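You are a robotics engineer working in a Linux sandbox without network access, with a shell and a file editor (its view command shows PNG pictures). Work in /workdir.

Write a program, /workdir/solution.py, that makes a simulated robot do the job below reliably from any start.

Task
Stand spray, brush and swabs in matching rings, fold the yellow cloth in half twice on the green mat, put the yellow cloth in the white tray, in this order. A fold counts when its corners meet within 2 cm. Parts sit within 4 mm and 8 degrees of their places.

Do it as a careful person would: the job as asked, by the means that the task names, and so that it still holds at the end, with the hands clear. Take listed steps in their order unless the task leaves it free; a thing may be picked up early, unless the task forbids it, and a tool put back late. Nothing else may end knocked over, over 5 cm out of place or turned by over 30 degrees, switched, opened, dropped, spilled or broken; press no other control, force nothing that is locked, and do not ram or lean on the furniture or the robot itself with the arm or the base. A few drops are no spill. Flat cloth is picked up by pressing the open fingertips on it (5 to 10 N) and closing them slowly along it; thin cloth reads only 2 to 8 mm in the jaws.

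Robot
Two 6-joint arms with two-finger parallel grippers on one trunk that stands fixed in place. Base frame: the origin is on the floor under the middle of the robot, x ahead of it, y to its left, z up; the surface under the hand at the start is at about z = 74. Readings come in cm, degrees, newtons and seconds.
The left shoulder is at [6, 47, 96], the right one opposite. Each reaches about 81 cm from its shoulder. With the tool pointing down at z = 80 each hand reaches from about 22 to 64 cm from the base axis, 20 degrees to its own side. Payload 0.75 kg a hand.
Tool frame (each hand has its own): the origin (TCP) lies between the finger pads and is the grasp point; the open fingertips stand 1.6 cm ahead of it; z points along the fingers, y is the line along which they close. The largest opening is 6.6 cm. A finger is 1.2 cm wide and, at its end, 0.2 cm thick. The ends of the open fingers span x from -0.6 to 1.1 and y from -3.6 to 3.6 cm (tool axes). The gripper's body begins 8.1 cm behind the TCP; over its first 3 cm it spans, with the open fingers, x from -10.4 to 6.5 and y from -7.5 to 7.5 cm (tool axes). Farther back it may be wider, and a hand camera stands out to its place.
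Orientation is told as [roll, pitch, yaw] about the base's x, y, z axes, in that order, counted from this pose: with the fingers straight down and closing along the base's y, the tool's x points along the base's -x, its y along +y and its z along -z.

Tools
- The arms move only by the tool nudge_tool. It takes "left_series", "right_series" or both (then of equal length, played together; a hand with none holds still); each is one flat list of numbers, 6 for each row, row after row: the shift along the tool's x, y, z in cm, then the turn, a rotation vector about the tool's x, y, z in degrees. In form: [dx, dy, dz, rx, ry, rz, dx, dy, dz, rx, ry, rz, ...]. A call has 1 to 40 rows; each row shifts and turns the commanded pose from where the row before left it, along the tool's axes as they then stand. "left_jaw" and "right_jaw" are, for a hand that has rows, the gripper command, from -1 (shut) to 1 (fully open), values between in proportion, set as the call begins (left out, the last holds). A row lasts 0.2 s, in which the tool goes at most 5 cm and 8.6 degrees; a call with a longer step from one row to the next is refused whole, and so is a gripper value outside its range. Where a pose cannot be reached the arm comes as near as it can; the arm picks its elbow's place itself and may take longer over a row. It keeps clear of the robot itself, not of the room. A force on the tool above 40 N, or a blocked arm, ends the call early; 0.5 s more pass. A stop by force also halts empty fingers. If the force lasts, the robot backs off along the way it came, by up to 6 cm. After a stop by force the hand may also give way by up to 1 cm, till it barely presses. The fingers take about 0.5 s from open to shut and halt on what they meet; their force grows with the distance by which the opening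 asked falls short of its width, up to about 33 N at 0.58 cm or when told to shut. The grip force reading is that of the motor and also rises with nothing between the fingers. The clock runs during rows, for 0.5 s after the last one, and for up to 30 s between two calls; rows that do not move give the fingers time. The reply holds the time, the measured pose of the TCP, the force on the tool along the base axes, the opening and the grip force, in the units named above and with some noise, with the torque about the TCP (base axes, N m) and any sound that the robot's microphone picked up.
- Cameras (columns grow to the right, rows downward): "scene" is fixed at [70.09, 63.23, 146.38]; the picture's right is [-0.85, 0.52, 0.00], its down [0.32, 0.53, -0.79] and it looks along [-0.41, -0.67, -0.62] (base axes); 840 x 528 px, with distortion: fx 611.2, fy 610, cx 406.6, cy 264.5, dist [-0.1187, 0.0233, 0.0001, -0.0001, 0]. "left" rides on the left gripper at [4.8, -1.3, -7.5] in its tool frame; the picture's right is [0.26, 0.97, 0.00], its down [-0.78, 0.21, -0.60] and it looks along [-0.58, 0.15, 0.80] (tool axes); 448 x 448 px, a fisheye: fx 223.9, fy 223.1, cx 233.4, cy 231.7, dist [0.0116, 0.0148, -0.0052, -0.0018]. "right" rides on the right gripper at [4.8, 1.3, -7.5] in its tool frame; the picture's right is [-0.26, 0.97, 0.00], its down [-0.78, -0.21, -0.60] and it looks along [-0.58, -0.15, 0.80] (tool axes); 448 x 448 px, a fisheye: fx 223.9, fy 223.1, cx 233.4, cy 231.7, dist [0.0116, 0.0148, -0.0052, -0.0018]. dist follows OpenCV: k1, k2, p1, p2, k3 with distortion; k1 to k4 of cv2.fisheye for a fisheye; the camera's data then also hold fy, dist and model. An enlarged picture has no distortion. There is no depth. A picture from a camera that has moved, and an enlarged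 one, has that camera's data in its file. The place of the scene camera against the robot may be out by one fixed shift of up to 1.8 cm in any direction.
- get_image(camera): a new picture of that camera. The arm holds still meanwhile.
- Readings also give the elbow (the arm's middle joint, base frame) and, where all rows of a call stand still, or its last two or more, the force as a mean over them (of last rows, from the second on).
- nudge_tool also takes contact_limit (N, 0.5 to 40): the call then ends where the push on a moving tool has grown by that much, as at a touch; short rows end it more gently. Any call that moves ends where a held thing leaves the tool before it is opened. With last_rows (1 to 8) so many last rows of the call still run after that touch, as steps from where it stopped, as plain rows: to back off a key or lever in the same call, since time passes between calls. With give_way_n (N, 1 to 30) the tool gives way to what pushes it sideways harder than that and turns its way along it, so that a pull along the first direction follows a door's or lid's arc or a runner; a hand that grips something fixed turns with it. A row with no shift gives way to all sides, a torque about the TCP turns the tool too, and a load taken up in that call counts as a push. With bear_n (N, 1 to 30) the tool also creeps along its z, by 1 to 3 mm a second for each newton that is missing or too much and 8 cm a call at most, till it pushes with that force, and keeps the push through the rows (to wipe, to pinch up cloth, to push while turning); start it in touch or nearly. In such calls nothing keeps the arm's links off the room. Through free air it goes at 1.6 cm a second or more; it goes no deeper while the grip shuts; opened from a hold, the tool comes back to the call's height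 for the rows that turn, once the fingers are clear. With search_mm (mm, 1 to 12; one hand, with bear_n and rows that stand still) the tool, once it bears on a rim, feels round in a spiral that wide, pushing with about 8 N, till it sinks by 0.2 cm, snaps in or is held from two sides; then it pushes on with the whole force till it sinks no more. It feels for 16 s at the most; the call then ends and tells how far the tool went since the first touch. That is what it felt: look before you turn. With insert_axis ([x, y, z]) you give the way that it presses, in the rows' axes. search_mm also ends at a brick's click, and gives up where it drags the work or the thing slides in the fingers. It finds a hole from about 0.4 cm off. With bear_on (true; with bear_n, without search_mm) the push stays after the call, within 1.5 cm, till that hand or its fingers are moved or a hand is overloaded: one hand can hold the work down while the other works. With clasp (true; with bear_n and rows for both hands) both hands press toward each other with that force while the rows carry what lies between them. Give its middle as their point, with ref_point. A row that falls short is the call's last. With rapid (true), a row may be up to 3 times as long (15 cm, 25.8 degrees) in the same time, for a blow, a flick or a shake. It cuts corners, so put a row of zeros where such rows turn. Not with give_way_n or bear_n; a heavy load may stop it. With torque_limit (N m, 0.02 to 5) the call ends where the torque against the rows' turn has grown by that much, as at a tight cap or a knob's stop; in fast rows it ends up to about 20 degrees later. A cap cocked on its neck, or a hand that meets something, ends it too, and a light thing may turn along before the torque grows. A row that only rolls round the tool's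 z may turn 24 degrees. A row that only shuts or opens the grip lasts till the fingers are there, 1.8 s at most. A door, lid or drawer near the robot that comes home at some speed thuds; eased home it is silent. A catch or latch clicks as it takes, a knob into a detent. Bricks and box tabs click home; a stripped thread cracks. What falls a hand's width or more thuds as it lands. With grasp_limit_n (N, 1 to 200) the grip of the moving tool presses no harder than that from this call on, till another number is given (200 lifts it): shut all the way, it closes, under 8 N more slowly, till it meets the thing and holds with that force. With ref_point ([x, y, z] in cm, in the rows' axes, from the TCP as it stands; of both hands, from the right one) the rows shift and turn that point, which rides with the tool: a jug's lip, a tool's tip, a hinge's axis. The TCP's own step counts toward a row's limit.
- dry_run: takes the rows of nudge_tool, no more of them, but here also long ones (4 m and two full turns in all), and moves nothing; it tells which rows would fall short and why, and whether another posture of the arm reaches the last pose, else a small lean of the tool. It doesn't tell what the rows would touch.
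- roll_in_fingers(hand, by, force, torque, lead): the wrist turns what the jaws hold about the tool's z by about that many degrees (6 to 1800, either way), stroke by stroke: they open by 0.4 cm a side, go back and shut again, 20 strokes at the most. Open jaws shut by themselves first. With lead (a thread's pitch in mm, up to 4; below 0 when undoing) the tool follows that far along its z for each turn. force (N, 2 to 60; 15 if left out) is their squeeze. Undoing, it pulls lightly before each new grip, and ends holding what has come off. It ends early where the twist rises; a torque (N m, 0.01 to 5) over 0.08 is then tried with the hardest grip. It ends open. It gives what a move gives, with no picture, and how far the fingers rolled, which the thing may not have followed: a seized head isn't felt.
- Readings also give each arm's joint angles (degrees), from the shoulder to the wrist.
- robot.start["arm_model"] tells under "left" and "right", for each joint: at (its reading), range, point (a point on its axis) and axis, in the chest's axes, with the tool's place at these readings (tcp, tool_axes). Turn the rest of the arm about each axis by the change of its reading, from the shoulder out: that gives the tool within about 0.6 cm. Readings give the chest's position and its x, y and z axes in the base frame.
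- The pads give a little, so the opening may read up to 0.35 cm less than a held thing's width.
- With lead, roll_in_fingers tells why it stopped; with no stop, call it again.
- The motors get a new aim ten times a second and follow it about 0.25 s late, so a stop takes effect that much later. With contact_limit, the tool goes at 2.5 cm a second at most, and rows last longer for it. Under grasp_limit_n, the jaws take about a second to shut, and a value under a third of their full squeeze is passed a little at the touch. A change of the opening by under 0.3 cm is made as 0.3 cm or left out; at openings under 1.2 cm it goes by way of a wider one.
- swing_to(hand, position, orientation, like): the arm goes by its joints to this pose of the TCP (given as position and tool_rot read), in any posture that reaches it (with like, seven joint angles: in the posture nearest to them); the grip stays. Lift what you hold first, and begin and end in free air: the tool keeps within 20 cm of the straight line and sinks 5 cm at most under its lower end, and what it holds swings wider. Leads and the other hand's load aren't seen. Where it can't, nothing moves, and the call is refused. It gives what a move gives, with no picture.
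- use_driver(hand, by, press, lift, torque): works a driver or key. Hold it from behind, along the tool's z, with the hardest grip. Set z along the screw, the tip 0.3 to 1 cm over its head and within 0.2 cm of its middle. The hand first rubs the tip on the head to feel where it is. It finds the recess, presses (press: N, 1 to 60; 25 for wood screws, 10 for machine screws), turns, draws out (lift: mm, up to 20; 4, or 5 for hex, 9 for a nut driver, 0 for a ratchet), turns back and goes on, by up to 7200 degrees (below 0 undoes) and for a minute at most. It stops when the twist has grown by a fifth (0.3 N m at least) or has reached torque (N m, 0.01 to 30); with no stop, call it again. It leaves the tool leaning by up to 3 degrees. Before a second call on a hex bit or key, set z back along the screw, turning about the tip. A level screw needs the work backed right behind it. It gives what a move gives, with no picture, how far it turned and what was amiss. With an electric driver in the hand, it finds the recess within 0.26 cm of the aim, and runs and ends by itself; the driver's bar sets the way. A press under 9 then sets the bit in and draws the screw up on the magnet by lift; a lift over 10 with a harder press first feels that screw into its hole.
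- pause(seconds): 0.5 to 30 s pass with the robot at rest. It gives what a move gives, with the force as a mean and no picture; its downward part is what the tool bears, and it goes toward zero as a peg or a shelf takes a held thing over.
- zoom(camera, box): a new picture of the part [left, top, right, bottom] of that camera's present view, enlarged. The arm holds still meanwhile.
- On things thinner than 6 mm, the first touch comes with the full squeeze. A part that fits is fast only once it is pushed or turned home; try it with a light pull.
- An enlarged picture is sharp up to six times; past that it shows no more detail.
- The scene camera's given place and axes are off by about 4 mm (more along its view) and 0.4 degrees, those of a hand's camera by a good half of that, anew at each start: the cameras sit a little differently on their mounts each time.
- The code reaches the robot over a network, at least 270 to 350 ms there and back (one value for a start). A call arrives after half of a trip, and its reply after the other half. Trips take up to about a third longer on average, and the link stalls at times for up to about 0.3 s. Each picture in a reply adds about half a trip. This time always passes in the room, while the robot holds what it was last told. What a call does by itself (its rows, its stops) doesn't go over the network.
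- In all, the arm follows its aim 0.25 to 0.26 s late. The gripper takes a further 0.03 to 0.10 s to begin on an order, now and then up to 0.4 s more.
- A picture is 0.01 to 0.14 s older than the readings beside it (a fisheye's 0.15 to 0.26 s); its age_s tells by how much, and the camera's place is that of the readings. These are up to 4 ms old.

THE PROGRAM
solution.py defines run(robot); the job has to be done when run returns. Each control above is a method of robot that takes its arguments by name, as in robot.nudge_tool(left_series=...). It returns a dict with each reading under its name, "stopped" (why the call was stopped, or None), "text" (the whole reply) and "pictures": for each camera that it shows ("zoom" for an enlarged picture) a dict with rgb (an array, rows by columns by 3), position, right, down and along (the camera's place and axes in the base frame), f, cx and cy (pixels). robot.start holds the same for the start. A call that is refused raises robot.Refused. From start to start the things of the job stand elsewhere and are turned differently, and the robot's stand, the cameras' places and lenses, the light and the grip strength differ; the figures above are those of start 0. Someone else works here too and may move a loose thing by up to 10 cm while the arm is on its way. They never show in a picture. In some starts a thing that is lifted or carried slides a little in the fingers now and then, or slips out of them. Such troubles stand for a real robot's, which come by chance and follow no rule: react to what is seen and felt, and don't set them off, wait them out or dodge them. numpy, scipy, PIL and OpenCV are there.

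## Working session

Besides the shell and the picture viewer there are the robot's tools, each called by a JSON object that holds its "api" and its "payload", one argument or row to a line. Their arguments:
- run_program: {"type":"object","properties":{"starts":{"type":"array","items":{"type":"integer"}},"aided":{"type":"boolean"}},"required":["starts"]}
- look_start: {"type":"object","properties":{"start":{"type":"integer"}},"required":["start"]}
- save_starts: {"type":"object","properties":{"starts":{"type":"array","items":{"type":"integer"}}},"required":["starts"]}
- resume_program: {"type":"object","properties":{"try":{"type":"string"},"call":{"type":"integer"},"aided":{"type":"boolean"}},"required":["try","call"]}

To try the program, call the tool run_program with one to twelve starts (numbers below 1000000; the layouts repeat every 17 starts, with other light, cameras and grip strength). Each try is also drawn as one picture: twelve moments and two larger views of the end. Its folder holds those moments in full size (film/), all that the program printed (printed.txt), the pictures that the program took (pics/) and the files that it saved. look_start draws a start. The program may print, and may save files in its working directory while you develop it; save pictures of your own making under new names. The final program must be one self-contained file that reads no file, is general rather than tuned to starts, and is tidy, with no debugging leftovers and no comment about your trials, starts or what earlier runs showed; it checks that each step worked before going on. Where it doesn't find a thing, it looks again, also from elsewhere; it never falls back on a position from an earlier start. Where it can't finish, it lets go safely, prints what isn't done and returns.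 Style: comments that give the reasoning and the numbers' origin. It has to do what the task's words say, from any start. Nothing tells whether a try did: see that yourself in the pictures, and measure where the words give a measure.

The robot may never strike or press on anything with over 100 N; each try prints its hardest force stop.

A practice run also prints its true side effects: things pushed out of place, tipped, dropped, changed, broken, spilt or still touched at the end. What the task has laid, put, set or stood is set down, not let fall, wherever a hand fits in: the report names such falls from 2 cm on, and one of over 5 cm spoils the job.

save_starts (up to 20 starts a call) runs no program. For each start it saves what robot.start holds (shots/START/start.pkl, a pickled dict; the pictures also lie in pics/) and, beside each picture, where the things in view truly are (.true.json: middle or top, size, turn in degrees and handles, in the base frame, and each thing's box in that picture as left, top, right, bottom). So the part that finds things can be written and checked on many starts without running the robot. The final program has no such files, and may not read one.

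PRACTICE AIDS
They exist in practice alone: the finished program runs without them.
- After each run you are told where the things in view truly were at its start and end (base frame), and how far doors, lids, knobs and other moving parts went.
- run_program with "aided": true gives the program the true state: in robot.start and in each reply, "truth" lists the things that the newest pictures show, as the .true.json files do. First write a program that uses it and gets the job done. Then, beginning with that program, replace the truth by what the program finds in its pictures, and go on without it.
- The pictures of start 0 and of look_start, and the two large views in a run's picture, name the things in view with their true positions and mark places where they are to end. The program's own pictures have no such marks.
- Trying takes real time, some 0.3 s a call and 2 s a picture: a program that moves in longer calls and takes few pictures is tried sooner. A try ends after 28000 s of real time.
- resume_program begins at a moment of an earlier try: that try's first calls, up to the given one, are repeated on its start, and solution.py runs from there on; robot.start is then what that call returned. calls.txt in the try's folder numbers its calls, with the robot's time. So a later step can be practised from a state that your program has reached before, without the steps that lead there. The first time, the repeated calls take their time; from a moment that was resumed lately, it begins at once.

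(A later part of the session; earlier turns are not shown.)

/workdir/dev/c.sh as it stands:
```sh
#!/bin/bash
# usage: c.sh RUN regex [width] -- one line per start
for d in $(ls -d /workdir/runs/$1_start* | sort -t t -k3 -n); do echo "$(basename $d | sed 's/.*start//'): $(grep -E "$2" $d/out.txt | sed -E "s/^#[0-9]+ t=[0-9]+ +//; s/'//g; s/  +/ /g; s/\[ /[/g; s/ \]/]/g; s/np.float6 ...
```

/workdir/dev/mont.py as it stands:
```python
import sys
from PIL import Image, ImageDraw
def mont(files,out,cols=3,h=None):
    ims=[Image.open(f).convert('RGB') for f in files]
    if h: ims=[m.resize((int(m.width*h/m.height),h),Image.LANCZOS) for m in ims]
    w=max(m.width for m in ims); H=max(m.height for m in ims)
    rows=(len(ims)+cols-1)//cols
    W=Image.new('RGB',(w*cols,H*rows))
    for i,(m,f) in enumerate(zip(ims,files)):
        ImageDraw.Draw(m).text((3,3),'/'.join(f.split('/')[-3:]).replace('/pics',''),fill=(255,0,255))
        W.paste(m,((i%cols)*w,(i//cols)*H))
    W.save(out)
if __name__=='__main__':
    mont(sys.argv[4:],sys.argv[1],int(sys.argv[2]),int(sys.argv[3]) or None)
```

```bash
cd /workdir; dev/c.sh 036 ' V |LAID1|FOLD1|PINCHED left|moved \[|FOLD2' 130 "s/ top .*//; s/ max.*//"; python3 dev/mont.py /tmp/m.png 4 330 runs/036_start122/dbg_051_pinch.png runs/036_start122/dbg_053_pinch.png runs/036_start122/dbg_072_far2.png runs/036_start194/dbg_*far2.png runs/036_start12/dbg_*pinch.png runs/036_start12/dbg_*far2.png runs/036_start30/dbg_*far2.png; cat runs/036_start122/printed.txt | head -40
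```

```text
12: V 5.8 7 -3 2|LAID1 c0 [62.9 12.2 74.5] 0-3 [1.2 .1 .2] 1-2 [1.1 .2 .1]|FOLD1 c0 [62.9 12.2 74.5] 0-3 [1.2 .1 .2] 1-2 [1.1 .2 .1]|
30: V 5.2 9 -3 2|LAID1 c0 [62.9 12.5 74.5] 0-3 [1.2 .1 .2] 1-2 [1.2 .3 .1]|FOLD1 c0 [62.9 12.5 74.5] 0-3 [1.2 .2 .2] 1-2 [1.2 .4 .1]|PINCHED L -34 .26 d 5.3 c1 [.6 -3 2.7] c2 [1.2 -2 -0]|moved [.1 .1 0] tip [-5.4 -2.4 -1.1] .26 .36 c1 [-.2 -2.8 3.1] c2 [.8 -2.1 .4]|FOLD2 x [1.3 .1 -2.3] y [.2 1.1 .7] z [.2 .5 2]|
48: V 5.8 11 -3 7|LAID1 c0 [62.9 13 74.5] 0-3 [1.2 .5 .2] 1-2 [1.2 .3 .1]|FOLD1 c0 [62.9 13 74.5] 0-3 [1.2 .6 .2] 1-2 [1.2 .4 .1]|PINCHED L -34 .28 d 6.2 c1 [1 -2.7 3.6] c2 [1 -3 -0]|moved [0 0 0] tip [-6 -2.6 -1.2] .25 .3 c1 [-.3 -2.2 4.4] c2 [.2 -2.6 .8]|FOLD2 x [1.2 .4 -2.4] y [.6 .5 .1] z [.2 .7 1.9]|
66: V 2.9 9 -3 7|LAID1 c0 [63.1 12.4 74.5] 0-3 [.9 1.2 .2] 1-2 [.9 .1 .1]|FOLD1 c0 [63.7 11.6 74.4] 0-3 [1.7 .6 .1] 1-2 [1.6 1.1 0]|PINCHED L -34 .19 d 3.2 c1 [1.2 -4 .2] c2 [2.3 -2.4 -.4]|moved [.2 .1 0] tip [-3.5 -3 -1.6] .18 .23 c1 [-1.8 -4.3 .9] c2 [-1.3 -2.9 .5]|FOLD2 x [1.9 3.8 -1.2] y [.6 -13.7 -17.2] z [.1 .4 5.8]|
84: V 5.8 7 -7 2|LAID1 c0 [62.9 12.4 74.5] 0-3 [1.3 .1 .2] 1-2 [1.4 .4 .2]|FOLD1 c0 [62.9 12.4 74.5] 0-3 [1.3 .2 .2] 1-2 [1.4 .5 .2]|PINCHED L -34 .26 d 6.1 c1 [1.7 -3.2 1.8] c2 [2.7 -2.1 .1]|moved [0 0 0] tip [-5.9 -2.7 -1.4] .26 .28 c1 [.7 -3.5 2] c2 [1.2 -3.2 .1]|FOLD2 x [1.4 -1 -2.4] y [.2 .9 -0] z [.1 1.7 2]|
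86: V 5.2 9 -7 2|LAID1 c0 [62.8 13.1 74.5] 0-3 [1.2 .5 .2] 1-2 [1.2 .2 .1]|FOLD1 c0 [62.8 13.1 74.5] 0-3 [1.2 .6 .2] 1-2 [1.2 .3 .1]|PINCHED L -36 .29 d 5.5 c1 [1.5 -2.4 4.5] c2 [.8 -2.4 .1]|moved [-.4 .2 0] tip [-5.4 -2.4 -1.1] .29 .35 c1 [-.2 -1.8 4.8] c2 [.4 -1.9 .5]|FOLD2 x [.8 1.5 -2.1] y [.7 .5 -.1] z [.2 .7 3.1]|
104: V 5.8 11 -7 7|LAID1 c0 [61.5 15.4 74.3] 0-3 [-.8 4.1 -.1] 1-2 [-1 0 0]|FOLD1 c0 [63 11 74.6] 0-3 [1.8 1.9 .3] 1-2 [.5 1.4 0]|PINCHED L -34 .33 d 6.1 c1 [.6 -2.8 0] c2 [.3 -1.4 .1]|moved [-.7 1.4 0] tip [-5.9 -3 -1.1] .33 .33 c1 [.5 -2.6 .6] c2 [.1 -1.2 .7]|FOLD2 x [.9 -8.1 -6.2] y [2.9 .2 -1.7] z [.3 1.9 3.1]|
122: V 2.9 9 -7 7|LAID1 c0 [63 12.9 74.5] 0-3 [1.2 .8 .2] 1-2 [1.1 .3 .1]|FOLD1 c0 [63 12.9 74.5] 0-3 [1.1 .9 .2] 1-2 [1.1 .4 .1]|PINCHED L -38 .22 d 3.0 c1 [1.4 -2.6 1] c2 [1.8 -3 -.2]|moved [.1 0 0] tip [-2.6 -3.5 -1.4] .22 .18 c1 [.5 -2.8 1.4] c2 [0 -3.6 .9]|FOLD2 x [1.3 1.5 .3] y [.9 -.1 -.1] z [.2 .2 1.1]|
140: V 5.8 7 -3 2|LAID1 c0 [62.7 13.4 74.5] 0-3 [.8 .5 .2] 1-2 [.7 .1 .1]|FOLD1 c0 [62.7 13.4 74.5] 0-3 [.8 .6 .2] 1-2 [.7 .2 .1]|PINCHED L -34 .36 d 5.9 c1 [1 -3.2 1.2] c2 [.9 -2.9 -0]|moved [-.5 .6 0] tip [-5.5 -3.5 -1.2] .36 .29 c1 [.6 -3.5 1.7] c2 [.7 -3.2 .6]|FOLD2 x [.3 .4 -4.9] y [1.1 .6 0] z [.2 1.6 .6]|
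158: V 5.2 9 -3 2|LAID1 c0 [63.4 12.1 74.5] 0-3 [1.2 .2 .2] 1-2 [1.2 .3 .1]|FOLD1 c0 [63.4 12.1 74.5] 0-3 [1.2 .3 .2] 1-2 [1.2 .4 .1]|PINCHED L -34 .32 d 5.4 c1 [1.4 -3.2 1] c2 [.9 -2.7 -.2]|moved [-.5 .5 0] tip [-5.1 -2.6 -1.2] .32 .28 c1 [1 -3.2 1.3] c2 [.6 -2.8 .2]|FOLD2 x [.7 -.2 -2.1] y [.8 1.1 .7] z [.2 1.6 1.8]|
176: V 5.8 11 -3 7|LAID1 c0 [63.2 12.4 74.4] 0-3 [2.4 .1 .1] 1-2 [2.5 2.8 0]|FOLD1 c0 [63 12.7 74.4] 0-3 [2.2 .6 .1] 1-2 [2.3 1.8 0]|PINCHED L -38 .29 d 6.0 c1 [1.7 -4.8 4.4] c2 [.8 -2.5 .5]|moved [.1 0 0] tip [-6.2 -2.9 -1.1] .29 .32 c1 [-1.4 -5.1 5.2] c2 [-.1 -3.1 1.2]|FOLD2 x [2.3 -.4 -4.8] y [.4 2.7 0] z [.1 .1 1.3]|
194: V 2.9 9 -3 7|LAID1 c0 [63 13.6 74.5] 0-3 [1.2 1 .2] 1-2 [1.1 .5 .1]|FOLD1 c0 [63 13.6 74.5] 0-3 [1.1 1.1 .2] 1-2 [1.1 .6 .1]|PINCHED L -38 .27 d 3.3 c1 [.5 -3.6 2.8] c2 [.9 -3.1 .1]|moved [-.5 .4 0] tip [-2.6 -2.7 -1.1] .27 .21 c1 [.2 -3.4 2.7] c2 [.6 -3 .1]|FOLD2 x [.7 1.4 -.3] y [1.5 1.6 1.2] z [0 .6 2.1]|Traceback (most recent call last):
  File "/workdir/dev/mont.py", line 14, in <module>
    mont(sys.argv[4:],sys.argv[1],int(sys.argv[2]),int(sys.argv[3]) or None)
    ~~~~^^^^^^^^^^^^^^^^^^^^^^^^^^^^^^^^^^^^^^^^^^^^^^^^^^^^^^^^^^^^^^^^^^^^
  File "/workdir/dev/mont.py", line 4, in mont
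    ims=[Image.open(f).convert('RGB') for f in files]
         ~~~~~~~~~~^^^
    fp = builtins.open(filename, "rb")
FileNotFoundError: [Errno 2] No such file or directory: 'runs/036_start12/dbg_*pinch.png'
```

View /tmp/m.png

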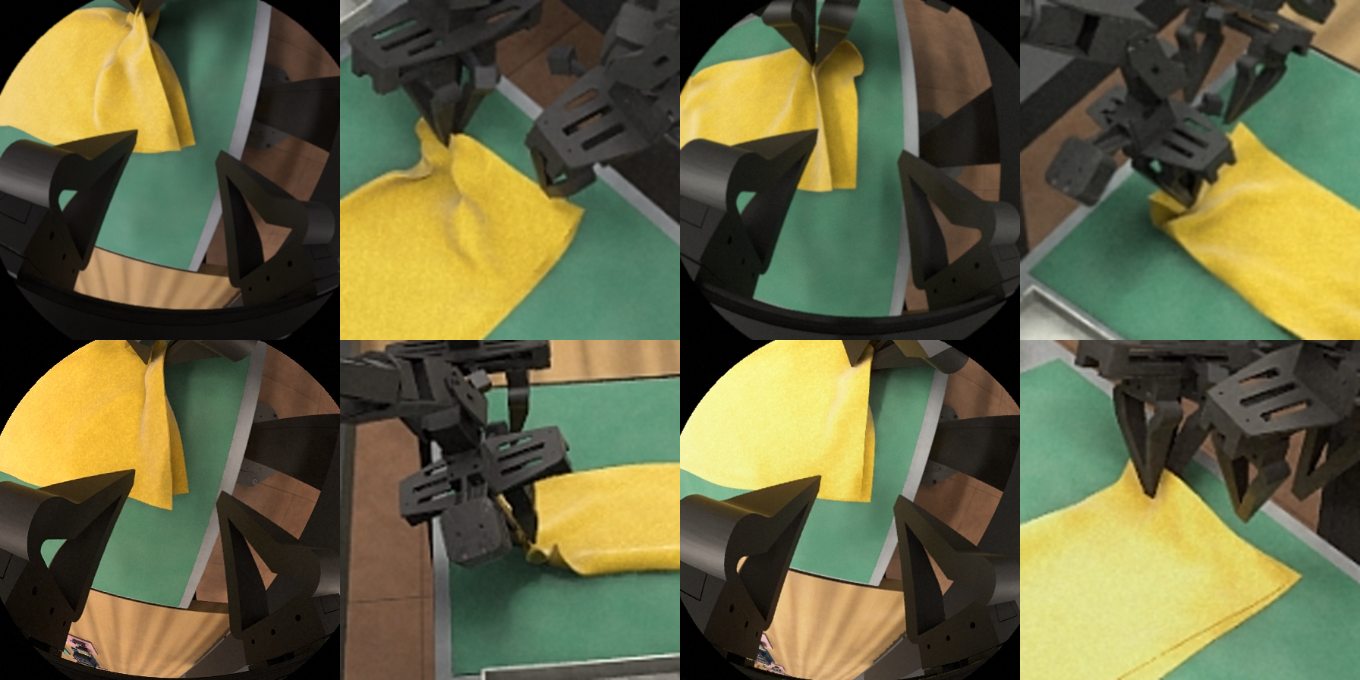

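```bash
cd /workdir; python3 dev/mont.py /tmp/m.png 4 330 runs/036_start122/dbg_051_pinch.png runs/036_start122/dbg_053_pinch.png runs/036_start122/dbg_072_far2.png runs/036_start194/dbg_*far2.png runs/036_start30/dbg_*pinch.png runs/036_start48/dbg_*far2.png runs/036_start30/dbg_*far2.png; cat runs/036_start122/printed.txt | head -40; cat runs/036_start122/out.txt | cut -c1-200
```

```text
#0 t=0 V 2.9 9 -7 7
#3 t=3 locate left [-0.8   0.85  0.07] [ 0.04  2.03 -1.35] 323
#4 t=3 locate right [-0.48  0.67  0.29] [ 1.49  1.05 -0.37] 308
#4 t=3 mat [47.29  7.71 74.2 ] -0.5 [-0.16  0.09  0.07] [ 0.16 -0.09  0.29]
#6 t=7 locate left [ 0.01  0.   -0.07] [ 0.13  0.14 -0.01] 276
#7 t=7 locate right [-0.03  0.    0.  ] [-0.01  0.01 -0.04] 198
#10 t=15 locate left [0.22 0.23 0.06] [ 0.14 -0.35  0.17] 355
#11 t=15 locate right [ 0.01  0.37 -0.08] [-0.09 -0.08 -0.04] 288
#11 t=15   hover left [ 0.12 -0.14] [ 0.09 -0.48] [ 0.03 -0.45]
#11 t=15   hover right [-0.13 -0.11] [-0.17 -0.38] [ 0.06 -0.87]
#13 t=21   touch left 0 [-0.02  0.05 -0.  ] [-2.7, 3.3, 10.9]
#13 t=21   touch right 0 [0.05 0.09 0.01] [-7.8, -8.0, 10.3]
#19 t=34 locate left [-0.01  0.01  0.06] [0.16 0.03 0.07] 326
#20 t=34 NIP left 0 0.22 ASYM -0.17 seen -0.11 span 27.2 z 78.6
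#21 t=34 locate right [-0.    0.01  0.08] [-0.03 -0.06 -0.09] 295
#22 t=34 NIP right 0 0.22 ASYM -0.30 seen -0.42 span 27.3 z 78.7
#25 t=47   hang c0 [62.2 18.7 76.5] 0-3 [0.8 1.1 0.4] 1-2 [0.8 0.5 0.7] top 92.5
#31 t=58 LAID1 c0 [63.  12.9 74.5] 0-3 [1.2 0.8 0.2] 1-2 [1.1 0.3 0.1] top 75.9
#34 t=70 locate left [-0.21 -0.2  -0.11] [-0.41  0.35 -0.22] 289
#35 t=70 locate right [-0.03 -0.28  0.12] [-0.11  0.01  0.19] 196
#36 t=70 FOLD1 c0 [63.  12.9 74.5] 0-3 [1.1 0.9 0.2] 1-2 [1.1 0.4 0.1] top 75.9
#36 t=70   a b [ 0.29 -0.09] [1.09 0.21]
#39 t=80 locate left [ 0.57 -0.27  0.3 ] [-2.86 -2.14  0.36] 222
#40 t=80 locate right [-0.21  0.01  0.04] [ 0.04 -0.07 -0.48] 184
#40 t=80   rim [-0.03  0.  ]
#40 t=80   rim [ 0. -0.]
#42 t=85   touch left -38 [ 0.12 -0.48 -0.27] [-0.4, 3.1, 4.1]
#42 t=85   touch right -20 [ 0.22  0.42 -0.02] [-4.3, -6.9, 11.3]
#47 t=92   swept (0.3, 0.2, 0.1, -0.3) (0.4, 0.1, 0.2, -0.5) [0.26, 0.41]
#51 t=94 PINCHED left -38 0.22 d 3.0 c1 [ 1.4 -2.6  1. ] c2 [ 1.8 -3.  -0.2]
#53 t=94 PINCHED right -20 0.22 d 3.1 c1 [  1.7 -10.8   1.3] c2 [  2.1 -11.2   0. ]
#53 t=94   rolls [6, 36]
#55 t=104 locate left [-0.36  0.02 -0.07] [ 1.58  1.04 -1.21] 258
#56 t=104 locate right [-0.12 -0.13  0.01] [-0.59  0.48 -0.27] 112
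#58 t=107   moved [0.1 0.  0. ] tip [-2.6 -3.5 -1.4] 0.22 0.18 c1 [ 0.5 -2.8  1.4] c2 [ 0.  -3.6  0.9]
#65 t=115 FOLD2 x [1.3 1.5 0.3] y [ 0.9 -0.1 -0.1] z [0.2 0.2 1.1] max 1.6 top 76.9
#67 t=120 locate left [-0.14  0.1  -0.23] [1.67 1.12 0.84] 256
#68 t=120 locate right [ 0.23  0.06 -0.13] [ 0.65 -0.57  0.75] 197
#71 t=129 locate left [ 0.25  0.04 -0.04] [ 0.57 -0.81  0.1 ] 172
#74 t=134 locate left [-0.18  0.21 -0.16] [-0.53  0.44 -0.19] 147
#76 t=139   touch left 0 [ 0.16 -0.12 -0.41] [-6.9, 5.3, 10.0]
#80 t=145    text: None ['left hand out of reach, approached as far as the arm can: row 1 (row 1: joint 2 at its end (1 is at the shoulder); short by 0.0 cm and 0.0 degrees)']
#81 t=146    text: None ['left hand out of reach, approached as far as the arm can: row 1 (row 1: joint 2 at its end (1 is at the shoulder); short by 0.1 cm and 0.0 degrees)']
#82 t=147    text: None ['left hand out of reach, approached as far as the arm can: row 1 (row 1: joint 2 at its end (1 is at the shoulder); short by 0.3 cm and 0.0 degrees)']
#83 t=148    text: None ['left hand out of reach, approached as far as the arm can: row 1 (row 1: joint 2 at its end (1 is at the shoulder); short by 0.4 cm and 0.0 degrees)']
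#84 t=149    text: None ['left hand out of reach, approached as far as the arm can: row 1 (row 1: joint 2 at its end (1 is at the shoulder); short by 0.6 cm and 0.0 degrees)']
#85 t=151   swept (-0.0, -0.1, -0.2, -0.2, -0.6, -0.8, -1.0, -1.2) [6.33]
#86 t=151   wiped [3.2 2.9 0.1] 0
#88 t=153 WIPED x [ 0.2 -2.7 -4.3] y [1.9 2.6 2.7] z [0.1 0.3 1. ] max 5.2 top 76.6
#90 t=158 locate left [ 0.15  0.04 -0.06] [ 0.58 -0.43  0.29] 166
#94 t=166 locate left [-0.22  0.   -0.27] [-0.28  1.15  0.24] 53
#97 t=179   iron at [-0.6  1.5 -0.4] 6
#100 t=182 IRONED x [ 0.2 -2.5 -3.4] y [1.9 2.8 2.4] z [0.1 0.  0.9] max 4.3 top 76.4
#102 t=190 locate left [0. 0. 0.] [-0.   -0.06 -0.04] 170
```

View /tmp/m.png

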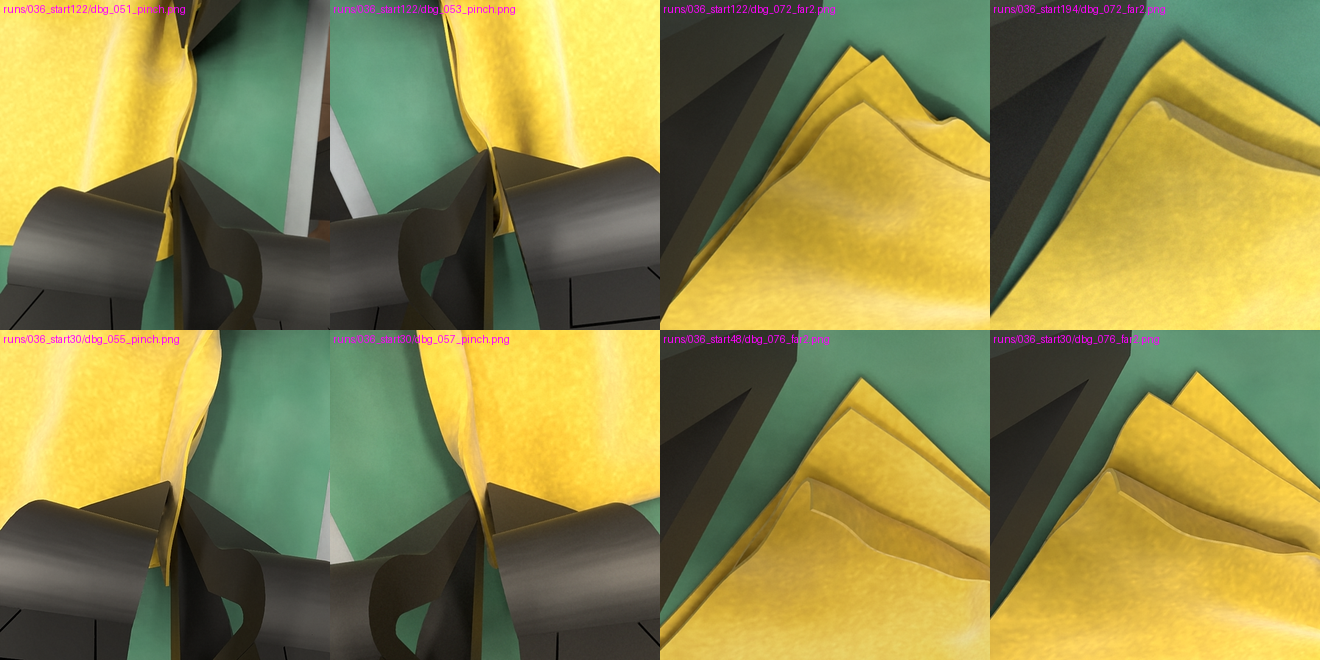

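```bash
cd /workdir; ls src/old; for r in 022 023 024 025 026 027 028 029 030 031 032 033 034 035; do d=$(ls -d runs/${r}_start* 2>/dev/null| head -1); echo "$r n=$(ls -d runs/${r}_start* | wc -l) $(grep -E '^V *=' $d/solution.py | cut -c1-260)"; done
```

```text
e_items.py
e_try.py
g_cloth_030.py
g_cloth_031.py
g_cloth_034.py
x_all_034.py
x_all_035.py
x_fold_018.py
x_hang.py
x_hang_020.py
x_hang_021.py
x_hang_022.py
x_hang_023.py
x_hang_024.py
x_hang_025.py
x_hang_026.py
x_hang_028.py
x_iron.py
x_lag.py
x_turn.py
x_turn_029.py
x_turn_030.py
x_two_031.py
022 n=12 
023 n=12 
024 n=12 
025 n=12 
026 n=12 
027 n=2 
028 n=12 
029 n=12 
030 n=12 
031 n=12 
032 n=1 
033 n=1 V = dict(both=VAR % 2, skew=(0, -6, -12)[VAR % 3], force=8, d=4.0, over=-1.0, iron=((0, 1), (2.5, 1), (0, 6), (2.5, 6))[VAR % 4],
034 n=12 V = dict(both=VAR % 2, skew=(0, -5, -9)[VAR % 3], force=8, d=4.0, over=-1.0, iron=((0, 1), (2.5, 1), (0, 6), (2.5, 6))[VAR % 4],
035 n=12 V = dict(both=1, skew=0, force=8, d=4.0, over=0.3, bias=(0.0, 0.5)[VAR % 2], par=(0.9, 0.0, 0.9)[VAR % 3], e=(3.0, 5.0)[VAR // 6 % 2], free=((0.7, 2.6, 0), (1.6, 4.0, 1.0))[VAR // 3 % 2], iron=(12, 22)[VAR % 2], yaw=-90)
```

```bash
cd /workdir; for r in 028 029 030 031; do echo == $r; dev/c.sh $r 'VAR| V |PINCHED left|FOLD2|EMPTY' 95 "s/ top .*//; s/ max.*//"; done; sed -n '/def second/,$p' src/old/x_two_031.py | cut -c1-260 | head -60
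```

```text
== 028
1: V {mode: slow, force: 8, w: 4.45, e: 2.6, e2: 2.2, lean: 14, H: 17, d: 2.6, roll: 10, over: -.5|PINCHED L 0 -14 .32 [.07 -.12 0] [-.36 -.11 0]|FOLD2 c [39.3, 3.4, 74.8]|
25: V {mode: slow, force: 8, w: 4.45, e: 4.5, e2: 2.2, lean: 14, H: 17, d: 2.6, roll: 10, over: -.5|PINCHED L 0 -14 .61 [.23 -.52 0] [-.24 -.15 0]|FOLD2 c [37.6, 1.8, 74.7]|
39: V {mode: slow, force: 8, w: 4.45, e: 2.6, e2: 2.2, lean: 14, H: 17, d: 3.3, roll: 10, over: -.5|PINCHED L 0 -14 .34 [.25 -.15 0] [.1 .19 0]|FOLD2 c [36.4, .7, 74.8]|
65: V {mode: slow, force: 8, w: 4.45, e: 4.5, e2: 2.2, lean: 14, H: 17, d: 3.3, roll: 10, over: -.5|PINCHED L 0 -14 .38 [.03 -.24 0] [-.55 -.19 0]|FOLD2 c [36.8, -.2, 74.8]|
71: V {mode: slow, force: 8, w: 4.45, e: 2.6, e2: 2.2, lean: 14, H: 17, d: 2.6, roll: 14, over: -.5|PINCHED L 0 -14 .17 [.1 .42 0] [-.08 -.26 0]|FOLD2 c [38.0, 2.3, 74.8]|
101: V {mode: slow, force: 8, w: 4.45, e: 4.5, e2: 2.2, lean: 14, H: 17, d: 2.6, roll: 14, over: -.5|PINCHED L 0 -14 .0 [.17 -.7 0] [-.13 .18 0]|PINCHED L 1 -14 .78 [.4 -.26 0] [-.22 -.07 0]|FOLD2 c [36.1, 2.0, 74.7]|
106: V {mode: slow, force: 8, w: 4.45, e: 2.6, e2: 2.2, lean: 14, H: 17, d: 3.3, roll: 14, over: -.5|PINCHED L 0 -14 .81 [.27 -.26 0] [-.16 -.09 0]|FOLD2 c [38.9, 1.7, 74.6]|
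129: V {mode: slow, force: 8, w: 4.45, e: 4.5, e2: 2.2, lean: 14, H: 17, d: 3.3, roll: 14, over: -.5|PINCHED L 0 -14 .0 [.05 .12 0] [-.04 -.11 0]|PINCHED L 1 -14 .2 [-.44 1.39 0] [-.04 -.26 0]|FOLD2 c [38.6, -.1, 75.3]|
142: V {mode: slow, force: 8, w: 4.45, e: 2.6, e2: 2.2, lean: 14, H: 17, d: 2.6, roll: 7.5, over: -.|PINCHED L 0 -14 .19 [.21 -.29 0] [.55 .37 0]|FOLD2 c [40.1, 2.3, 74.7]|
154: V {mode: slow, force: 8, w: 4.45, e: 4.5, e2: 2.2, lean: 14, H: 17, d: 2.6, roll: 7.5, over: -.|PINCHED L 0 -14 .24 [.18 -.2 0] [-.07 -.01 0]|FOLD2 c [39.0, 2.2, 74.9]|
178: V {mode: slow, force: 8, w: 4.45, e: 2.6, e2: 2.2, lean: 14, H: 17, d: 3.3, roll: 7.5, over: -.|PINCHED L 0 -14 .79 [.18 -.32 0] [-.37 -.88 0]|FOLD2 c [38.6, 2.0, 74.7]|
192: V {mode: slow, force: 8, w: 4.45, e: 4.5, e2: 2.2, lean: 14, H: 17, d: 3.3, roll: 7.5, over: -.|PINCHED L 0 -14 .26 [.03 -.18 0] [.07 -.75 0]|FOLD2 c [36.9, 1.3, 74.7]|
== 029
0: V {e: 3.0, e2: 2.2, H: 9, d: 3.3, roll: 7.5, first: R, wipe: 0, over: -.3, dT: 3.2, rT: 12, L: |PINCHED L 0 -10 .23 .21 aim .0 drift .2 c1 [.6 -2.3 1.7] c2 [.2 -.7 1.4]|FOLD2 c [54.2, 5.1, 74.7]|
19: V {e: 3.0, e2: 2.2, H: 9, d: 4.2, roll: 7.5, first: R, wipe: 0, over: -.3, dT: 3.2, rT: 12, L: |PINCHED L 0 -10 .26 .26 aim -.1 drift .5 c1 [.7 -2.1 3] c2 [.6 -.7 2.2]|FOLD2 c [53.6, 5.1, 74.7]|
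37: V {e: 3.0, e2: 2.2, H: 9, d: 3.3, roll: 10.5, first: R, wipe: 0, over: -.3, dT: 3.2, rT: 12, L:|PINCHED L 0 -10 .16 .14 aim -.1 drift .1 c1 [-.1 -.2 1.2] c2 [1.2 -1.6 -.7]|FOLD2 c [53.1, 5.8, 75.0]|
55: V {e: 3.0, e2: 2.2, H: 9, d: 4.2, roll: 10.5, first: R, wipe: 1, over: -.3, dT: 3.2, rT: 12, L:|PINCHED L 0 -10 .29 .29 aim -.1 drift .0 c1 [1.1 -2.9 4.2] c2 [1.8 -.8 1.4]|FOLD2 c [54.4, 5.5, 74.7]|
73: V {e: 3.0, e2: 2.2, H: 9, d: 3.3, roll: 7.5, first: L, wipe: 1, over: -.3, dT: 3.2, rT: 12, L: |PINCHED L 0 -10 .26 .26 aim -.2 drift .5 c1 [2.1 -1.2 .7] c2 [1.9 -2.4 -1.7]|FOLD2 c [54.6, 5.2, 74.7]|
91: V {e: 3.0, e2: 2.2, H: 9, d: 4.2, roll: 7.5, first: L, wipe: 1, over: -.3, dT: 3.2, rT: 12, L: |PINCHED L 0 -10 .4 .37 aim .1 drift .0 c1 [1.7 -2.4 .8] c2 [1.2 -2.4 .2]|FOLD2 c [55.2, 3.7, 74.7]|
109: V {e: 3.0, e2: 2.2, H: 9, d: 3.3, roll: 10.5, first: L, wipe: 0, over: -.3, dT: 3.2, rT: 12, L:|PINCHED L 0 -10 .29 .26 aim -.1 drift .4 c1 [.2 -3 3] c2 [.6 -2.4 .3]|FOLD2 c [54.0, 5.9, 74.9]|
128: V {e: 3.0, e2: 2.2, H: 9, d: 4.2, roll: 10.5, first: L, wipe: 0, over: -.3, dT: 3.2, rT: 12, L:|PINCHED L 0 -38 .26 .26 aim -.1 drift -.1 c1 [.6 -3.1 2.6] c2 [.7 -2.5 .1]|FOLD2 c [53.9, 6.0, 74.7]|
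146: V {e: 3.0, e2: 2.2, H: 9, d: 3.3, roll: 7.5, first: R, wipe: 0, over: -.3, dT: 3.2, rT: 12, L: |PINCHED L 0 -10 .23 .23 aim -.0 drift .2 c1 [-0 -2.3 2.6] c2 [-0 -2.1 1.2]|FOLD2 c [54.0, 4.3, 74.7]|
164: V {e: 3.0, e2: 2.2, H: 9, d: 4.2, roll: 7.5, first: R, wipe: 1, over: -.3, dT: 3.2, rT: 12, L: |PINCHED L 0 -10 .34 .32 aim -.0 drift -.1 c1 [-.2 -.3 .5] c2 [-.3 .8 .2]|FOLD2 c [54.2, 5.5, 74.9]|
182: V {e: 3.0, e2: 2.2, H: 9, d: 3.3, roll: 10.5, first: R, wipe: 1, over: -.3, dT: 3.2, rT: 12, L:|PINCHED L 0 -10 .67 .26 aim -.1 drift -.1 c1 [.6 -3 2.6] c2 [1.9 -.7 -0]|FOLD2 c [55.8, 4.6, 74.7]|
202: V {e: 3.0, e2: 2.2, H: 9, d: 4.2, roll: 10.5, first: R, wipe: 1, over: -.3, dT: 3.2, rT: 12, L:|PINCHED L 0 -10 .23 .23 aim -.2 drift -.4 c1 [.5 -2.5 3.8] c2 [.6 -1.5 2.8]|FOLD2 c [55.7, 5.0, 74.7]|
== 030
1: V {e: 3.0, e2: 2.4, H: 9, d: 4.2, roll: 10.5, pre: (0, 1.5), fwd: 0, over: .0}|PINCHED L 0 -10 .3 .3 aim -.2 [.4, .3, .0, .0, .2, .5] c1 [1.4 -3.4 2.3] c2 [2.7 -2 -.2]|FOLD2 x [1.5 1.1 -.3] y [-.2 -.8 -.6] z [.1 .5 2.1]|EMPTY R|EMPTY R|EMPTY R| for k in range(3): trial(F, bench, list(TRIALS)[(VAR + 3 * k + VAR // 9) % 9], away)|
25: V {e: 3.0, e2: 2.4, H: 9, d: 4.2, roll: 14, pre: (0, 1.5), fwd: 3, over: .0}|PINCHED L 0 -10 .27 .25 aim -.1 [.3, .2, .1, .2, .0, .5, -.0] c1 [1.6 -3.5 2.1] c2 [2.6 -1.6 .8|FOLD2 x [1.6 1.5 .3] y [.6 -.6 -1] z [.1 .3 .9]|
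47: V {e: 3.0, e2: 2.4, H: 9, d: 4.2, roll: s, pre: (0, 1.5), fwd: 0, over: .0}|PINCHED L 0 -10 .17 .17 aim -.2 [.3, .3, .2, -.0, -.5, -.7] c1 [.2 -3 3.1] c2 [5.5 -2.4 -2.5]|FOLD2 x [.9 3.1 -11.1] y [.5 -.5 -5.9] z [.2 .1 .7]|
65: V {e: 3.0, e2: 2.4, H: 9, d: 4.2, roll: 10.5, pre: (1.5, 3), fwd: 3, over: .0}|PINCHED L 0 -10 .16 .16 aim -.1 [.2, .1, .2, .0, .1, -.4] c1 [.4 -1.2 1.8] c2 [.3 -.6 2]|FOLD2 x [.6 -3.6 1.6] y [.8 -2.8 -2.1] z [.2 .2 1.1]|EMPTY R|EMPTY R|EMPTY R| for k in range(3): trial(F, bench, list(TRIALS)[(VAR + 3 * k + VAR // 9) % 9], away)|
84: V {e: 3.0, e2: 2.4, H: 9, d: 4.2, roll: 14, pre: (1.5, 3), fwd: 0, over: .0}|PINCHED L 0 -32 .28 .28 aim -.6 [.4, .2, .1, -.0, .1, -.0, -.2] c1 [1.7 -3.8 2.7] c2 [3.1 -1.4 |FOLD2 x [2.4 2.1 .9] y [.9 -1.7 -.1] z [.1 .1 1.6]|
85: V {e: 3.0, e2: 2.4, H: 9, d: 4.2, roll: s, pre: (1.5, 3), fwd: 3, over: .0}|PINCHED L 0 -10 .19 .19 aim .0 [.3, .5, .2, .2, -.2, .1] c1 [1.2 -1.9 2.2] c2 [2 -1.2 -1.3]|FOLD2 x [.6 2.2 -9.4] y [1.2 1.1 -4.3] z [.2 .5 .4]|
104: V {e: 3.0, e2: 2.4, H: 9, d: 3.6, roll: 10.5, pre: (0, 1.5), fwd: 0, over: .0}|PINCHED L 0 -10 .37 .15 aim .0 [.3, .2, .1, .3, .2, .2] c1 [.9 -1.7 2.3] c2 [2.6 -2.3 -.8]|FOLD2 x [2.8 2.9 -8.8] y [1.7 -.3 -6.5] z [.1 .2 .4]|
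122: V {e: 3.0, e2: 2.4, H: 9, d: 3.6, roll: 14, pre: (0, 1.5), fwd: 3, over: .0}|PINCHED L 0 -42 .26 .26 aim -.1 [.2, .1, .2, -.3, -.0, -.3] c1 [1.1 -3.5 3] c2 [.6 -2 .2]|FOLD2 x [.8 3.1 1.2] y [.3 -.7 -.9] z [.3 .2 1.7]|
140: V {e: 3.0, e2: 2.4, H: 9, d: 3.6, roll: s, pre: (0, 1.5), fwd: 0, over: .0}|PINCHED L 0 -10 .23 .23 aim .0 [.3, .5, .4, .3, .2] c1 [.6 -1.2 3.6] c2 [.6 -1.3 3]|FOLD2 x [.9 1.9 .8] y [.5 -.2 .1] z [.2 .2 .5]|
158: V {e: 3.0, e2: 2.4, H: 9, d: 3.6, roll: 10.5, pre: (1.5, 3), fwd: 3, over: .0}|PINCHED L 0 -10 .42 .32 aim -.0 [.3, .3, .0, .1, -.1, -.3] c1 [1.8 -.8 .8] c2 [2 -1.8 -.4]|FOLD2 x [.9 3.5 1.9] y [1.7 -3.6 -.9] z [.2 1.5 .5]|
176: V {e: 3.0, e2: 2.4, H: 9, d: 3.6, roll: 14, pre: (1.5, 3), fwd: 0, over: .0}|EMPTY L|EMPTY L|EMPTY L|
194: V {e: 3.0, e2: 2.4, H: 9, d: 3.6, roll: s, pre: (1.5, 3), fwd: 3, over: .0}|EMPTY L|EMPTY L|EMPTY L|
== 031
0: V {e: 3.0, e2: 2.4, H: 9, d: 4.0, roll: 11, lean: 20, free: A, pull: 0, over: -1.0, skew: 8, T:|EMPTY|PINCHED L 1 -40 .27 d 4.0 c1 [.5 -2.8 3.1] c2 [.8 -2.7 .2]|FOLD2 x [1.2 .6 -1.6] y [.7 1.7 1.3] z [.2 .5 1.9]|
19: V {e: 3.0, e2: 2.4, H: 9, d: 4.0, roll: 11, lean: 20, free: B, pull: 0, over: -1.0, skew: 8, T:|PINCHED L 0 -34 .26 d 4.2 c1 [.9 -2.5 2.9] c2 [1 -2.4 .1]|FOLD2 x [1.5 1.2 -.2] y [.7 -.1 -.2] z [.1 .4 1.9]|
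37: V {e: 3.0, e2: 2.4, H: 9, d: 4.0, roll: 11, lean: 20, free: C, pull: 0, over: -1.0, skew: 8, T:|PINCHED L 0 -40 .3 d 3.9 c1 [-.1 -1.9 2.1] c2 [.1 -2 .3]|FOLD2 x [2 1.2 -.4] y [.8 -.1 -.6] z [.1 .3 1.9]|
55: V {e: 3.0, e2: 2.4, H: 9, d: 4.0, roll: 11, lean: 20, free: A, pull: 6, over: -1.0, skew: 8, T:|PINCHED L 0 -36 .3 d 4.3 c1 [.7 -2.9 2.9] c2 [.7 -2.4 .8]|FOLD2 x [1.5 -.5 -.7] y [.1 .8 -.1] z [.1 .4 1.8]|
74: V {e: 3.0, e2: 2.4, H: 9, d: 4.0, roll: 11, lean: 20, free: B, pull: 6, over: -1.0, skew: 8, T:|PINCHED L 0 -34 .33 d 4.4 c1 [1.3 -1.5 .2] c2 [3 -2.8 -.4]|FOLD2 x [-1.4 -1.5 -3.6] y [1 -.7 1.9] z [.2 1.5 2.1]|
92: V {e: 3.0, e2: 2.4, H: 9, d: 4.0, roll: 11, lean: 20, free: C, pull: 6, over: -1.0, skew: 8, T:|PINCHED L 0 -40 .27 d 4.0 c1 [.4 -2.2 3.1] c2 [.8 -3.4 .6]|FOLD2 x [1 .3 -1.4] y [.6 -.4 1] z [.2 .4 1.9]|
110: V {e: 3.0, e2: 2.4, H: 9, d: 4.0, roll: 11, lean: 20, free: A, pull: 0, over: -1.0, skew: -8, T|
128: V {e: 3.0, e2: 2.4, H: 9, d: 4.0, roll: 11, lean: 20, free: B, pull: 0, over: -1.0, skew: -8, T|EMPTY|PINCHED L 1 -42 .46 d 3.9 c1 [.7 -2.5 3.4] c2 [1.4 -2.2 0]|FOLD2 x [1.1 1.7 .3] y [1 2.2 1.9] z [.2 .6 1.9]|
146: V {e: 3.0, e2: 2.4, H: 9, d: 4.0, roll: 11, lean: 20, free: C, pull: 0, over: -1.0, skew: -8, T|
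164: V {e: 3.0, e2: 2.4, H: 9, d: 4.0, roll: 11, lean: 20, free: A, pull: 6, over: -1.0, skew: -8, T|EMPTY|PINCHED L 1 -36 .71 d 4.4 c1 [.6 -2.5 1.3] c2 [.2 -1.9 1.2]|FOLD2 x [-.8 -3.1 -4.5] y [1.6 .7 -.1] z [.2 1.6 1.8]|
182: V {e: 3.0, e2: 2.4, H: 9, d: 4.0, roll: 11, lean: 20, free: B, pull: 6, over: -1.0, skew: -8, T|EMPTY|PINCHED L 1 -34 .22 d 4.4 c1 [2 -3 1.1] c2 [.2 -2.7 1]|FOLD2 x [-4.8 -.9 -14.8] y [8.6 5.2 -3.3] z [-.1 .5 1.9]|
202: V {e: 3.0, e2: 2.4, H: 9, d: 4.0, roll: 11, lean: 20, free: C, pull: 6, over: -1.0, skew: -8, T|EMPTY|PINCHED L 1 -30 .29 d 4.4 c1 [4.5 -.7 .6] c2 [2.9 -2.1 -.8]|FOLD2 x [-3.7 -10 -9.7] y [8.7 3.8 4.5] z [-.1 2.2 .9]|
```

```bash
cd /workdir; sed -n '/def second/,$p' src/old/x_hang_021.py | cut -c1-330 | head -70; for r in 020 021; do echo == $r; dev/c.sh $r ' V |FOLD2|NIP2|hang2|HANG2' 150 "s/ top .*//; s/ max.*//"; done
```

```text
== 020
0: V {w1: 4.8, mode: slow, inset: 1.6, d2: 2.6, dS: 2.6, pull: .3}|FOLD2 c [38.0, -3.6, 75.2]|
24: V {w1: 6.0, mode: slow, inset: 1.6, d2: 3.4, dS: 2.6, pull: .3}|FOLD2 c [38.8, -4.2, 75.3]|
38: V {w1: 4.8, mode: steps, inset: 1.6, d2: 4.2, dS: 2.6, pull: .3}|FOLD2 c [37.7, -4.5, 75.0]|
64: V {w1: 6.0, mode: steps, inset: 1.6, d2: 2.6, dS: 2.6, pull: 1.0}|FOLD2 c [40.5, -2.1, 75.2]|
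70: V {w1: 4.8, mode: slow, inset: 1.6, d2: 3.4, dS: 2.6, pull: 1.0}|FOLD2 c [37.4, -4.6, 74.6]|
100: V {w1: 6.0, mode: slow, inset: 1.6, d2: 4.2, dS: 2.6, pull: 1.0}|FOLD2 c [37.4, -3.6, 75.1]|
105: V {w1: 4.8, mode: steps, inset: 1.6, d2: 2.6, dS: 3.4, pull: .3}|FOLD2 c [38.1, -3.6, 75.3]|
128: V {w1: 6.0, mode: steps, inset: 1.6, d2: 3.4, dS: 3.4, pull: .3}|FOLD2 c [37.2, -3.8, 74.9]|
141: V {w1: 4.8, mode: slow, inset: 1.6, d2: 4.2, dS: 3.4, pull: .3}|FOLD2 c [36.3, -4.9, 75.6]|
== 021
0: V {lip: .4, u: 1, spine: 1.2, d: 3.2, extra: 1.0}|FOLD2 c [40.0, 1.2, 74.9]|
24: V {lip: .75, u: 1, spine: 1.2, d: 3.2, extra: 1.0}|FOLD2 c [39.3, 1.0, 74.8]|
38: V {lip: .4, u: -1, spine: 1.2, d: 3.2, extra: 1.0}|FOLD2 c [36.9, 1.3, 75.1]|
64: V {lip: .75, u: -1, spine: 1.2, d: 3.2, extra: 4.0}|FOLD2 c [36.5, 1.1, 74.9]|
70: V {lip: .4, u: 1, spine: 1.8, d: 3.2, extra: 4.0}|FOLD2 c [40.2, 1.3, 74.9]|
100: V {lip: .75, u: 1, spine: 1.8, d: 3.2, extra: 4.0}|FOLD2 c [38.4, 4.2, 75.3]|
105: V {lip: .4, u: -1, spine: 1.8, d: 3.2, extra: 1.0}|FOLD2 c [37.0, 1.5, 75.1]|
128: V {lip: .75, u: -1, spine: 1.8, d: 3.2, extra: 1.0}|FOLD2 c [36.8, 1.2, 75.1]|
141: V {lip: .4, u: 1, spine: .9, d: 3.2, extra: 1.0}|FOLD2 c [39.9, 1.4, 75.0]|
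153: V {lip: .75, u: 1, spine: .9, d: 3.2, extra: 4.0}|FOLD2 c [39.0, 3.6, 75.2]|
177: V {lip: .4, u: -1, spine: .9, d: 3.2, extra: 4.0}|FOLD2 c [37.6, 1.6, 74.7]|
191: V {lip: .75, u: -1, spine: .9, d: 3.2, extra: 4.0}|FOLD2 c [37.2, .3, 74.9]|
```

```bash
cd /workdir; sed -n '/^def run/,$p' src/old/x_hang_020.py | cut -c1-250 | tail -32; echo; dev/c.sh 020 'FOLD2' 260; dev/c.sh 021 'FOLD2' 260; ls runs/020_start0 runs/021_start0 | grep dbg | tr '\n' ' '
```

```text
def run(robot):
    robot = LOG.wrap(robot)
    try:
        V = dict(w1=(4.8, 6.0)[VAR % 2], mode=('slow', 'steps')[VAR // 2 % 2], inset=1.6, d2=(2.6, 3.4, 4.2)[VAR % 3], dS=(2.6, 3.4)[VAR // 6 % 2], pull=(0.3, 1.0)[VAR // 3 % 2]); P('V', V)
        bench = Bench(robot); bench.survey(); rig = bench.rig; mat = bench.mat
        F = Folder(bench); sheet = F.see(1); hands = rig.hands; L, R = hands
        away, left = heading(mat.yaw), heading(mat.yaw + 90); cs = sheet.corners
        mids = [(cs[0] + cs[3]) / 2 - sheet.left * V['inset'], (cs[1] + cs[2]) / 2 + sheet.left * V['inset']]
        ts = [nip(F, h, m, sheet.away, V['w1'], 7, V['mode']) for h, m in zip(hands, mids)]
        half = length(mids[0] - mids[1]) / 2; yaw = wrap(mat.yaw - bearing(ts[0].point - ts[1].point) + 90)
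        centre = mat.middle + left * np.clip(2.5 - mat.middle[1], -4, 4)
        ends = [centre - away * 3.0 + left * half * h.side + UP * 0.6 for h in hands]
        lay(F, ts, ends, yaw, away, 16.1 - V['w1'] / 2, 5, 1.4, '1', 2.0)
        sheet = F.see(2); cs = sheet.corners; CLOTH(rig, 'FOLD1', [R], {R: sheet.middle}, 12)
        def rim(a, b, out):
            m = (a + b) / 2; o = sheet.outline; near = o[np.abs((o - m) @ sheet.left) < 1.0]
            return m + out * ((near - m) @ out).max()
        N, S = rim(cs[0], cs[1], -sheet.away), rim(cs[2], cs[3], sheet.away)
        bench.travel({L: bench.parked(L)}, step=4.0)
        tS = pinch(F, R, S, sheet.away, V['dS'], 2, lean=26)
        tN = pinch(F, L, N, -sheet.away, V['d2'], 2, lean=26)
        ts = [tN, tS]; apart = level(tS.point - tN.point); half = (length(apart) + V['pull']) / 2
        end = at_height(sheet.middle, MAT_TOP + 1.0); end[1] = max(-9.0, mat.middle[1] - 17)
        lay(F, ts, [end - away * half, end + away * half], wrap(mat.yaw - bearing(apart)), -left, 15.0, 4.5, 1.4, '2', 2.0)
        rig.move({L: [reachable(tN, tN.point + [-2, 12, 10], tN.axes)]}); bench.travel({L: bench.parked(L)}, step=4.0)
        bench.travel({R: (at_height(end + left * 7 - away * 8, TABLE + 15), tool_axes(0))}, jaws={R: 6.6})
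        CLOTH(rig, 'FOLD2', [R], {R: end + left * 7}, 11)
    except Exception as e:
        import traceback; P('TROUBLE', traceback.format_exc()[-700:])
    finally:
        LOG.save()

0: FOLD2 c [38.0, -3.6, 75.2] top 77.8 c0 [34.6 10.3 74.3] 3-0 [-5.7 -3.6 .1] 2-1 [.4 -1.3 -.1] 0-1 [2.8 12.7 -.1] max 14.2|
24: FOLD2 c [38.8, -4.2, 75.3] top 77.7 c0 [32.1 7.6 74.3] 3-0 [-2.5 -3.2 0] 2-1 [-1 2 0] 0-1 [-.7 12 0] max 12.0|
38: FOLD2 c [37.7, -4.5, 75.0] top 77.0 c0 [29 6.5 74.5] 3-0 [.7 -1.3 -.2] 2-1 [-.4 -.2 .2] 0-1 [-1.8 8.7 .2] max 9.0|
64: FOLD2 c [40.5, -2.1, 75.2] top 78.0 c0 [29.7 7.1 74.3] 3-0 [11.5 3.2 0] 2-1 [21.9 4.7 0] 0-1 [1.4 7.3 0] max 22.4|
70: FOLD2 c [37.4, -4.6, 74.6] top 76.1 c0 [29 6.7 74.6] 3-0 [.1 -.1 -.2] 2-1 [.3 2.2 0] 0-1 [-1.4 9.2 .3] max 9.3|
100: FOLD2 c [37.4, -3.6, 75.1] top 77.5 c0 [34.1 9.7 74.3] 3-0 [-5.6 -2.5 0] 2-1 [-2.5 1.5 0] 0-1 [3.6 12.8 -.1] max 13.3|
105: FOLD2 c [38.1, -3.6, 75.3] top 77.3 c0 [30.2 7.4 74.5] 3-0 [.6 -.4 -.2] 2-1 [1.1 2.9 0] 0-1 [-.8 9.5 .2] max 9.5|
128: FOLD2 c [37.2, -3.8, 74.9] top 77.3 c0 [27.5 6.2 74.3] 3-0 [2.6 .4 0] 2-1 [-2.6 -.7 0] 0-1 [-4.8 5.9 0] max 7.6|
141: FOLD2 c [36.3, -4.9, 75.6] top 78.8 c0 [28.9 6.2 74.4] 3-0 [.2 -3.9 -.1] 2-1 [-.3 -.2 -.2] 0-1 [0 11.4 -.1] max 11.6|
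0: FOLD2 c [40.0, 1.2, 74.9] top 76.9 c0 [30.8 -5.8 74.4] 3-0 [.7 -1.1 -.1] 2-1 [.6 -3 0] 0-1 [-3.3 -1.5 .1] max 4.2|
24: FOLD2 c [39.3, 1.0, 74.8] top 77.6 c0 [30 -5.6 74.7] 3-0 [.3 .5 -.2] 2-1 [-2 .9 0] 0-1 [-2.5 1 .4] max 2.7|
38: FOLD2 c [36.9, 1.3, 75.1] top 77.4 c0 [42.6 -5.5 74.3] 3-0 [.9 -.4 0] 2-1 [-.6 -3.9 -.1] 0-1 [-3.6 -1.8 -.1] max 4.0|
64: FOLD2 c [36.5, 1.1, 74.9] top 77.5 c0 [43.9 -8 74.3] 3-0 [1.5 2.3 0] 2-1 [0 .3 -.2] 0-1 [-1.7 -3.8 -.3] max 4.4|
70: FOLD2 c [40.2, 1.3, 74.9] top 77.6 c0 [30.2 -5.8 74.5] 3-0 [1.8 -.1 -.2] 2-1 [-.2 -1.2 0] 0-1 [-4.6 -.7 .2] max 4.7|
100: FOLD2 c [38.4, 4.2, 75.3] top 78.3 c0 [31.2 -8.2 74.4] 3-0 [3 14.9 -.1] 2-1 [5.7 12.3 0] 0-1 [-1.9 -1.2 .1] max 15.5|
105: FOLD2 c [37.0, 1.5, 75.1] top 77.6 c0 [44.5 -7.1 74.3] 3-0 [.4 .8 .1] 2-1 [0 -.3 -.2] 0-1 [-1.5 -3.1 -.4] max 3.5|
128: FOLD2 c [36.8, 1.2, 75.1] top 77.2 c0 [45.1 -3.9 74.3] 3-0 [-.6 -2.4 0] 2-1 [-.3 -3.2 -.4] 0-1 [.9 1.1 -.4] max 4.5|
141: FOLD2 c [39.9, 1.4, 75.0] top 78.3 c0 [30.6 -4.3 76.2] 3-0 [2.9 -4.4 -.6] 2-1 [.1 -3.1 -.7] 0-1 [-2.9 -.8 1.2] max 5.3|
153: FOLD2 c [39.0, 3.6, 75.2] top 78.4 c0 [33.4 -11 74.3] 3-0 [2.6 20.6 0] 2-1 [2.3 11.5 0] 0-1 [.7 -5.2 0] max 20.8|
177: FOLD2 c [37.6, 1.6, 74.7] top 76.5 c0 [44.6 -6.2 74.3] 3-0 [-.4 -1.5 0] 2-1 [-.7 -3.4 0] 0-1 [-1.4 -2.7 -.3] max 4.6|
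191: FOLD2 c [37.2, .3, 74.9] top 76.8 c0 [45.3 -7 74.3] 3-0 [-.1 -.2 .1] 2-1 [1.5 .3 -.2] 0-1 [.7 -.2 -.5] max 1.5|
dbg_008_map.png dbg_025_up1.png dbg_035_map.png dbg_037_FOLD1_right.png dbg_050_pinch.png dbg_061_pinch.png dbg_064_up2.png dbg_075_FOLD2_right.png dbg_008_map.png dbg_025_up1.png dbg_035_map.png dbg_037_FOLD1_right.png dbg_044_pressed.png dbg_050_nipped.png dbg_056_pressed.png dbg_061_nipped.png dbg_064_up2.png dbg_068_turned2.png dbg_077_map.png dbg_079_FOLD2_right.png dbg_097_pinch.png dbg_100_upT.png dbg_104_overT.png dbg_112_TRAY_right.png 
```

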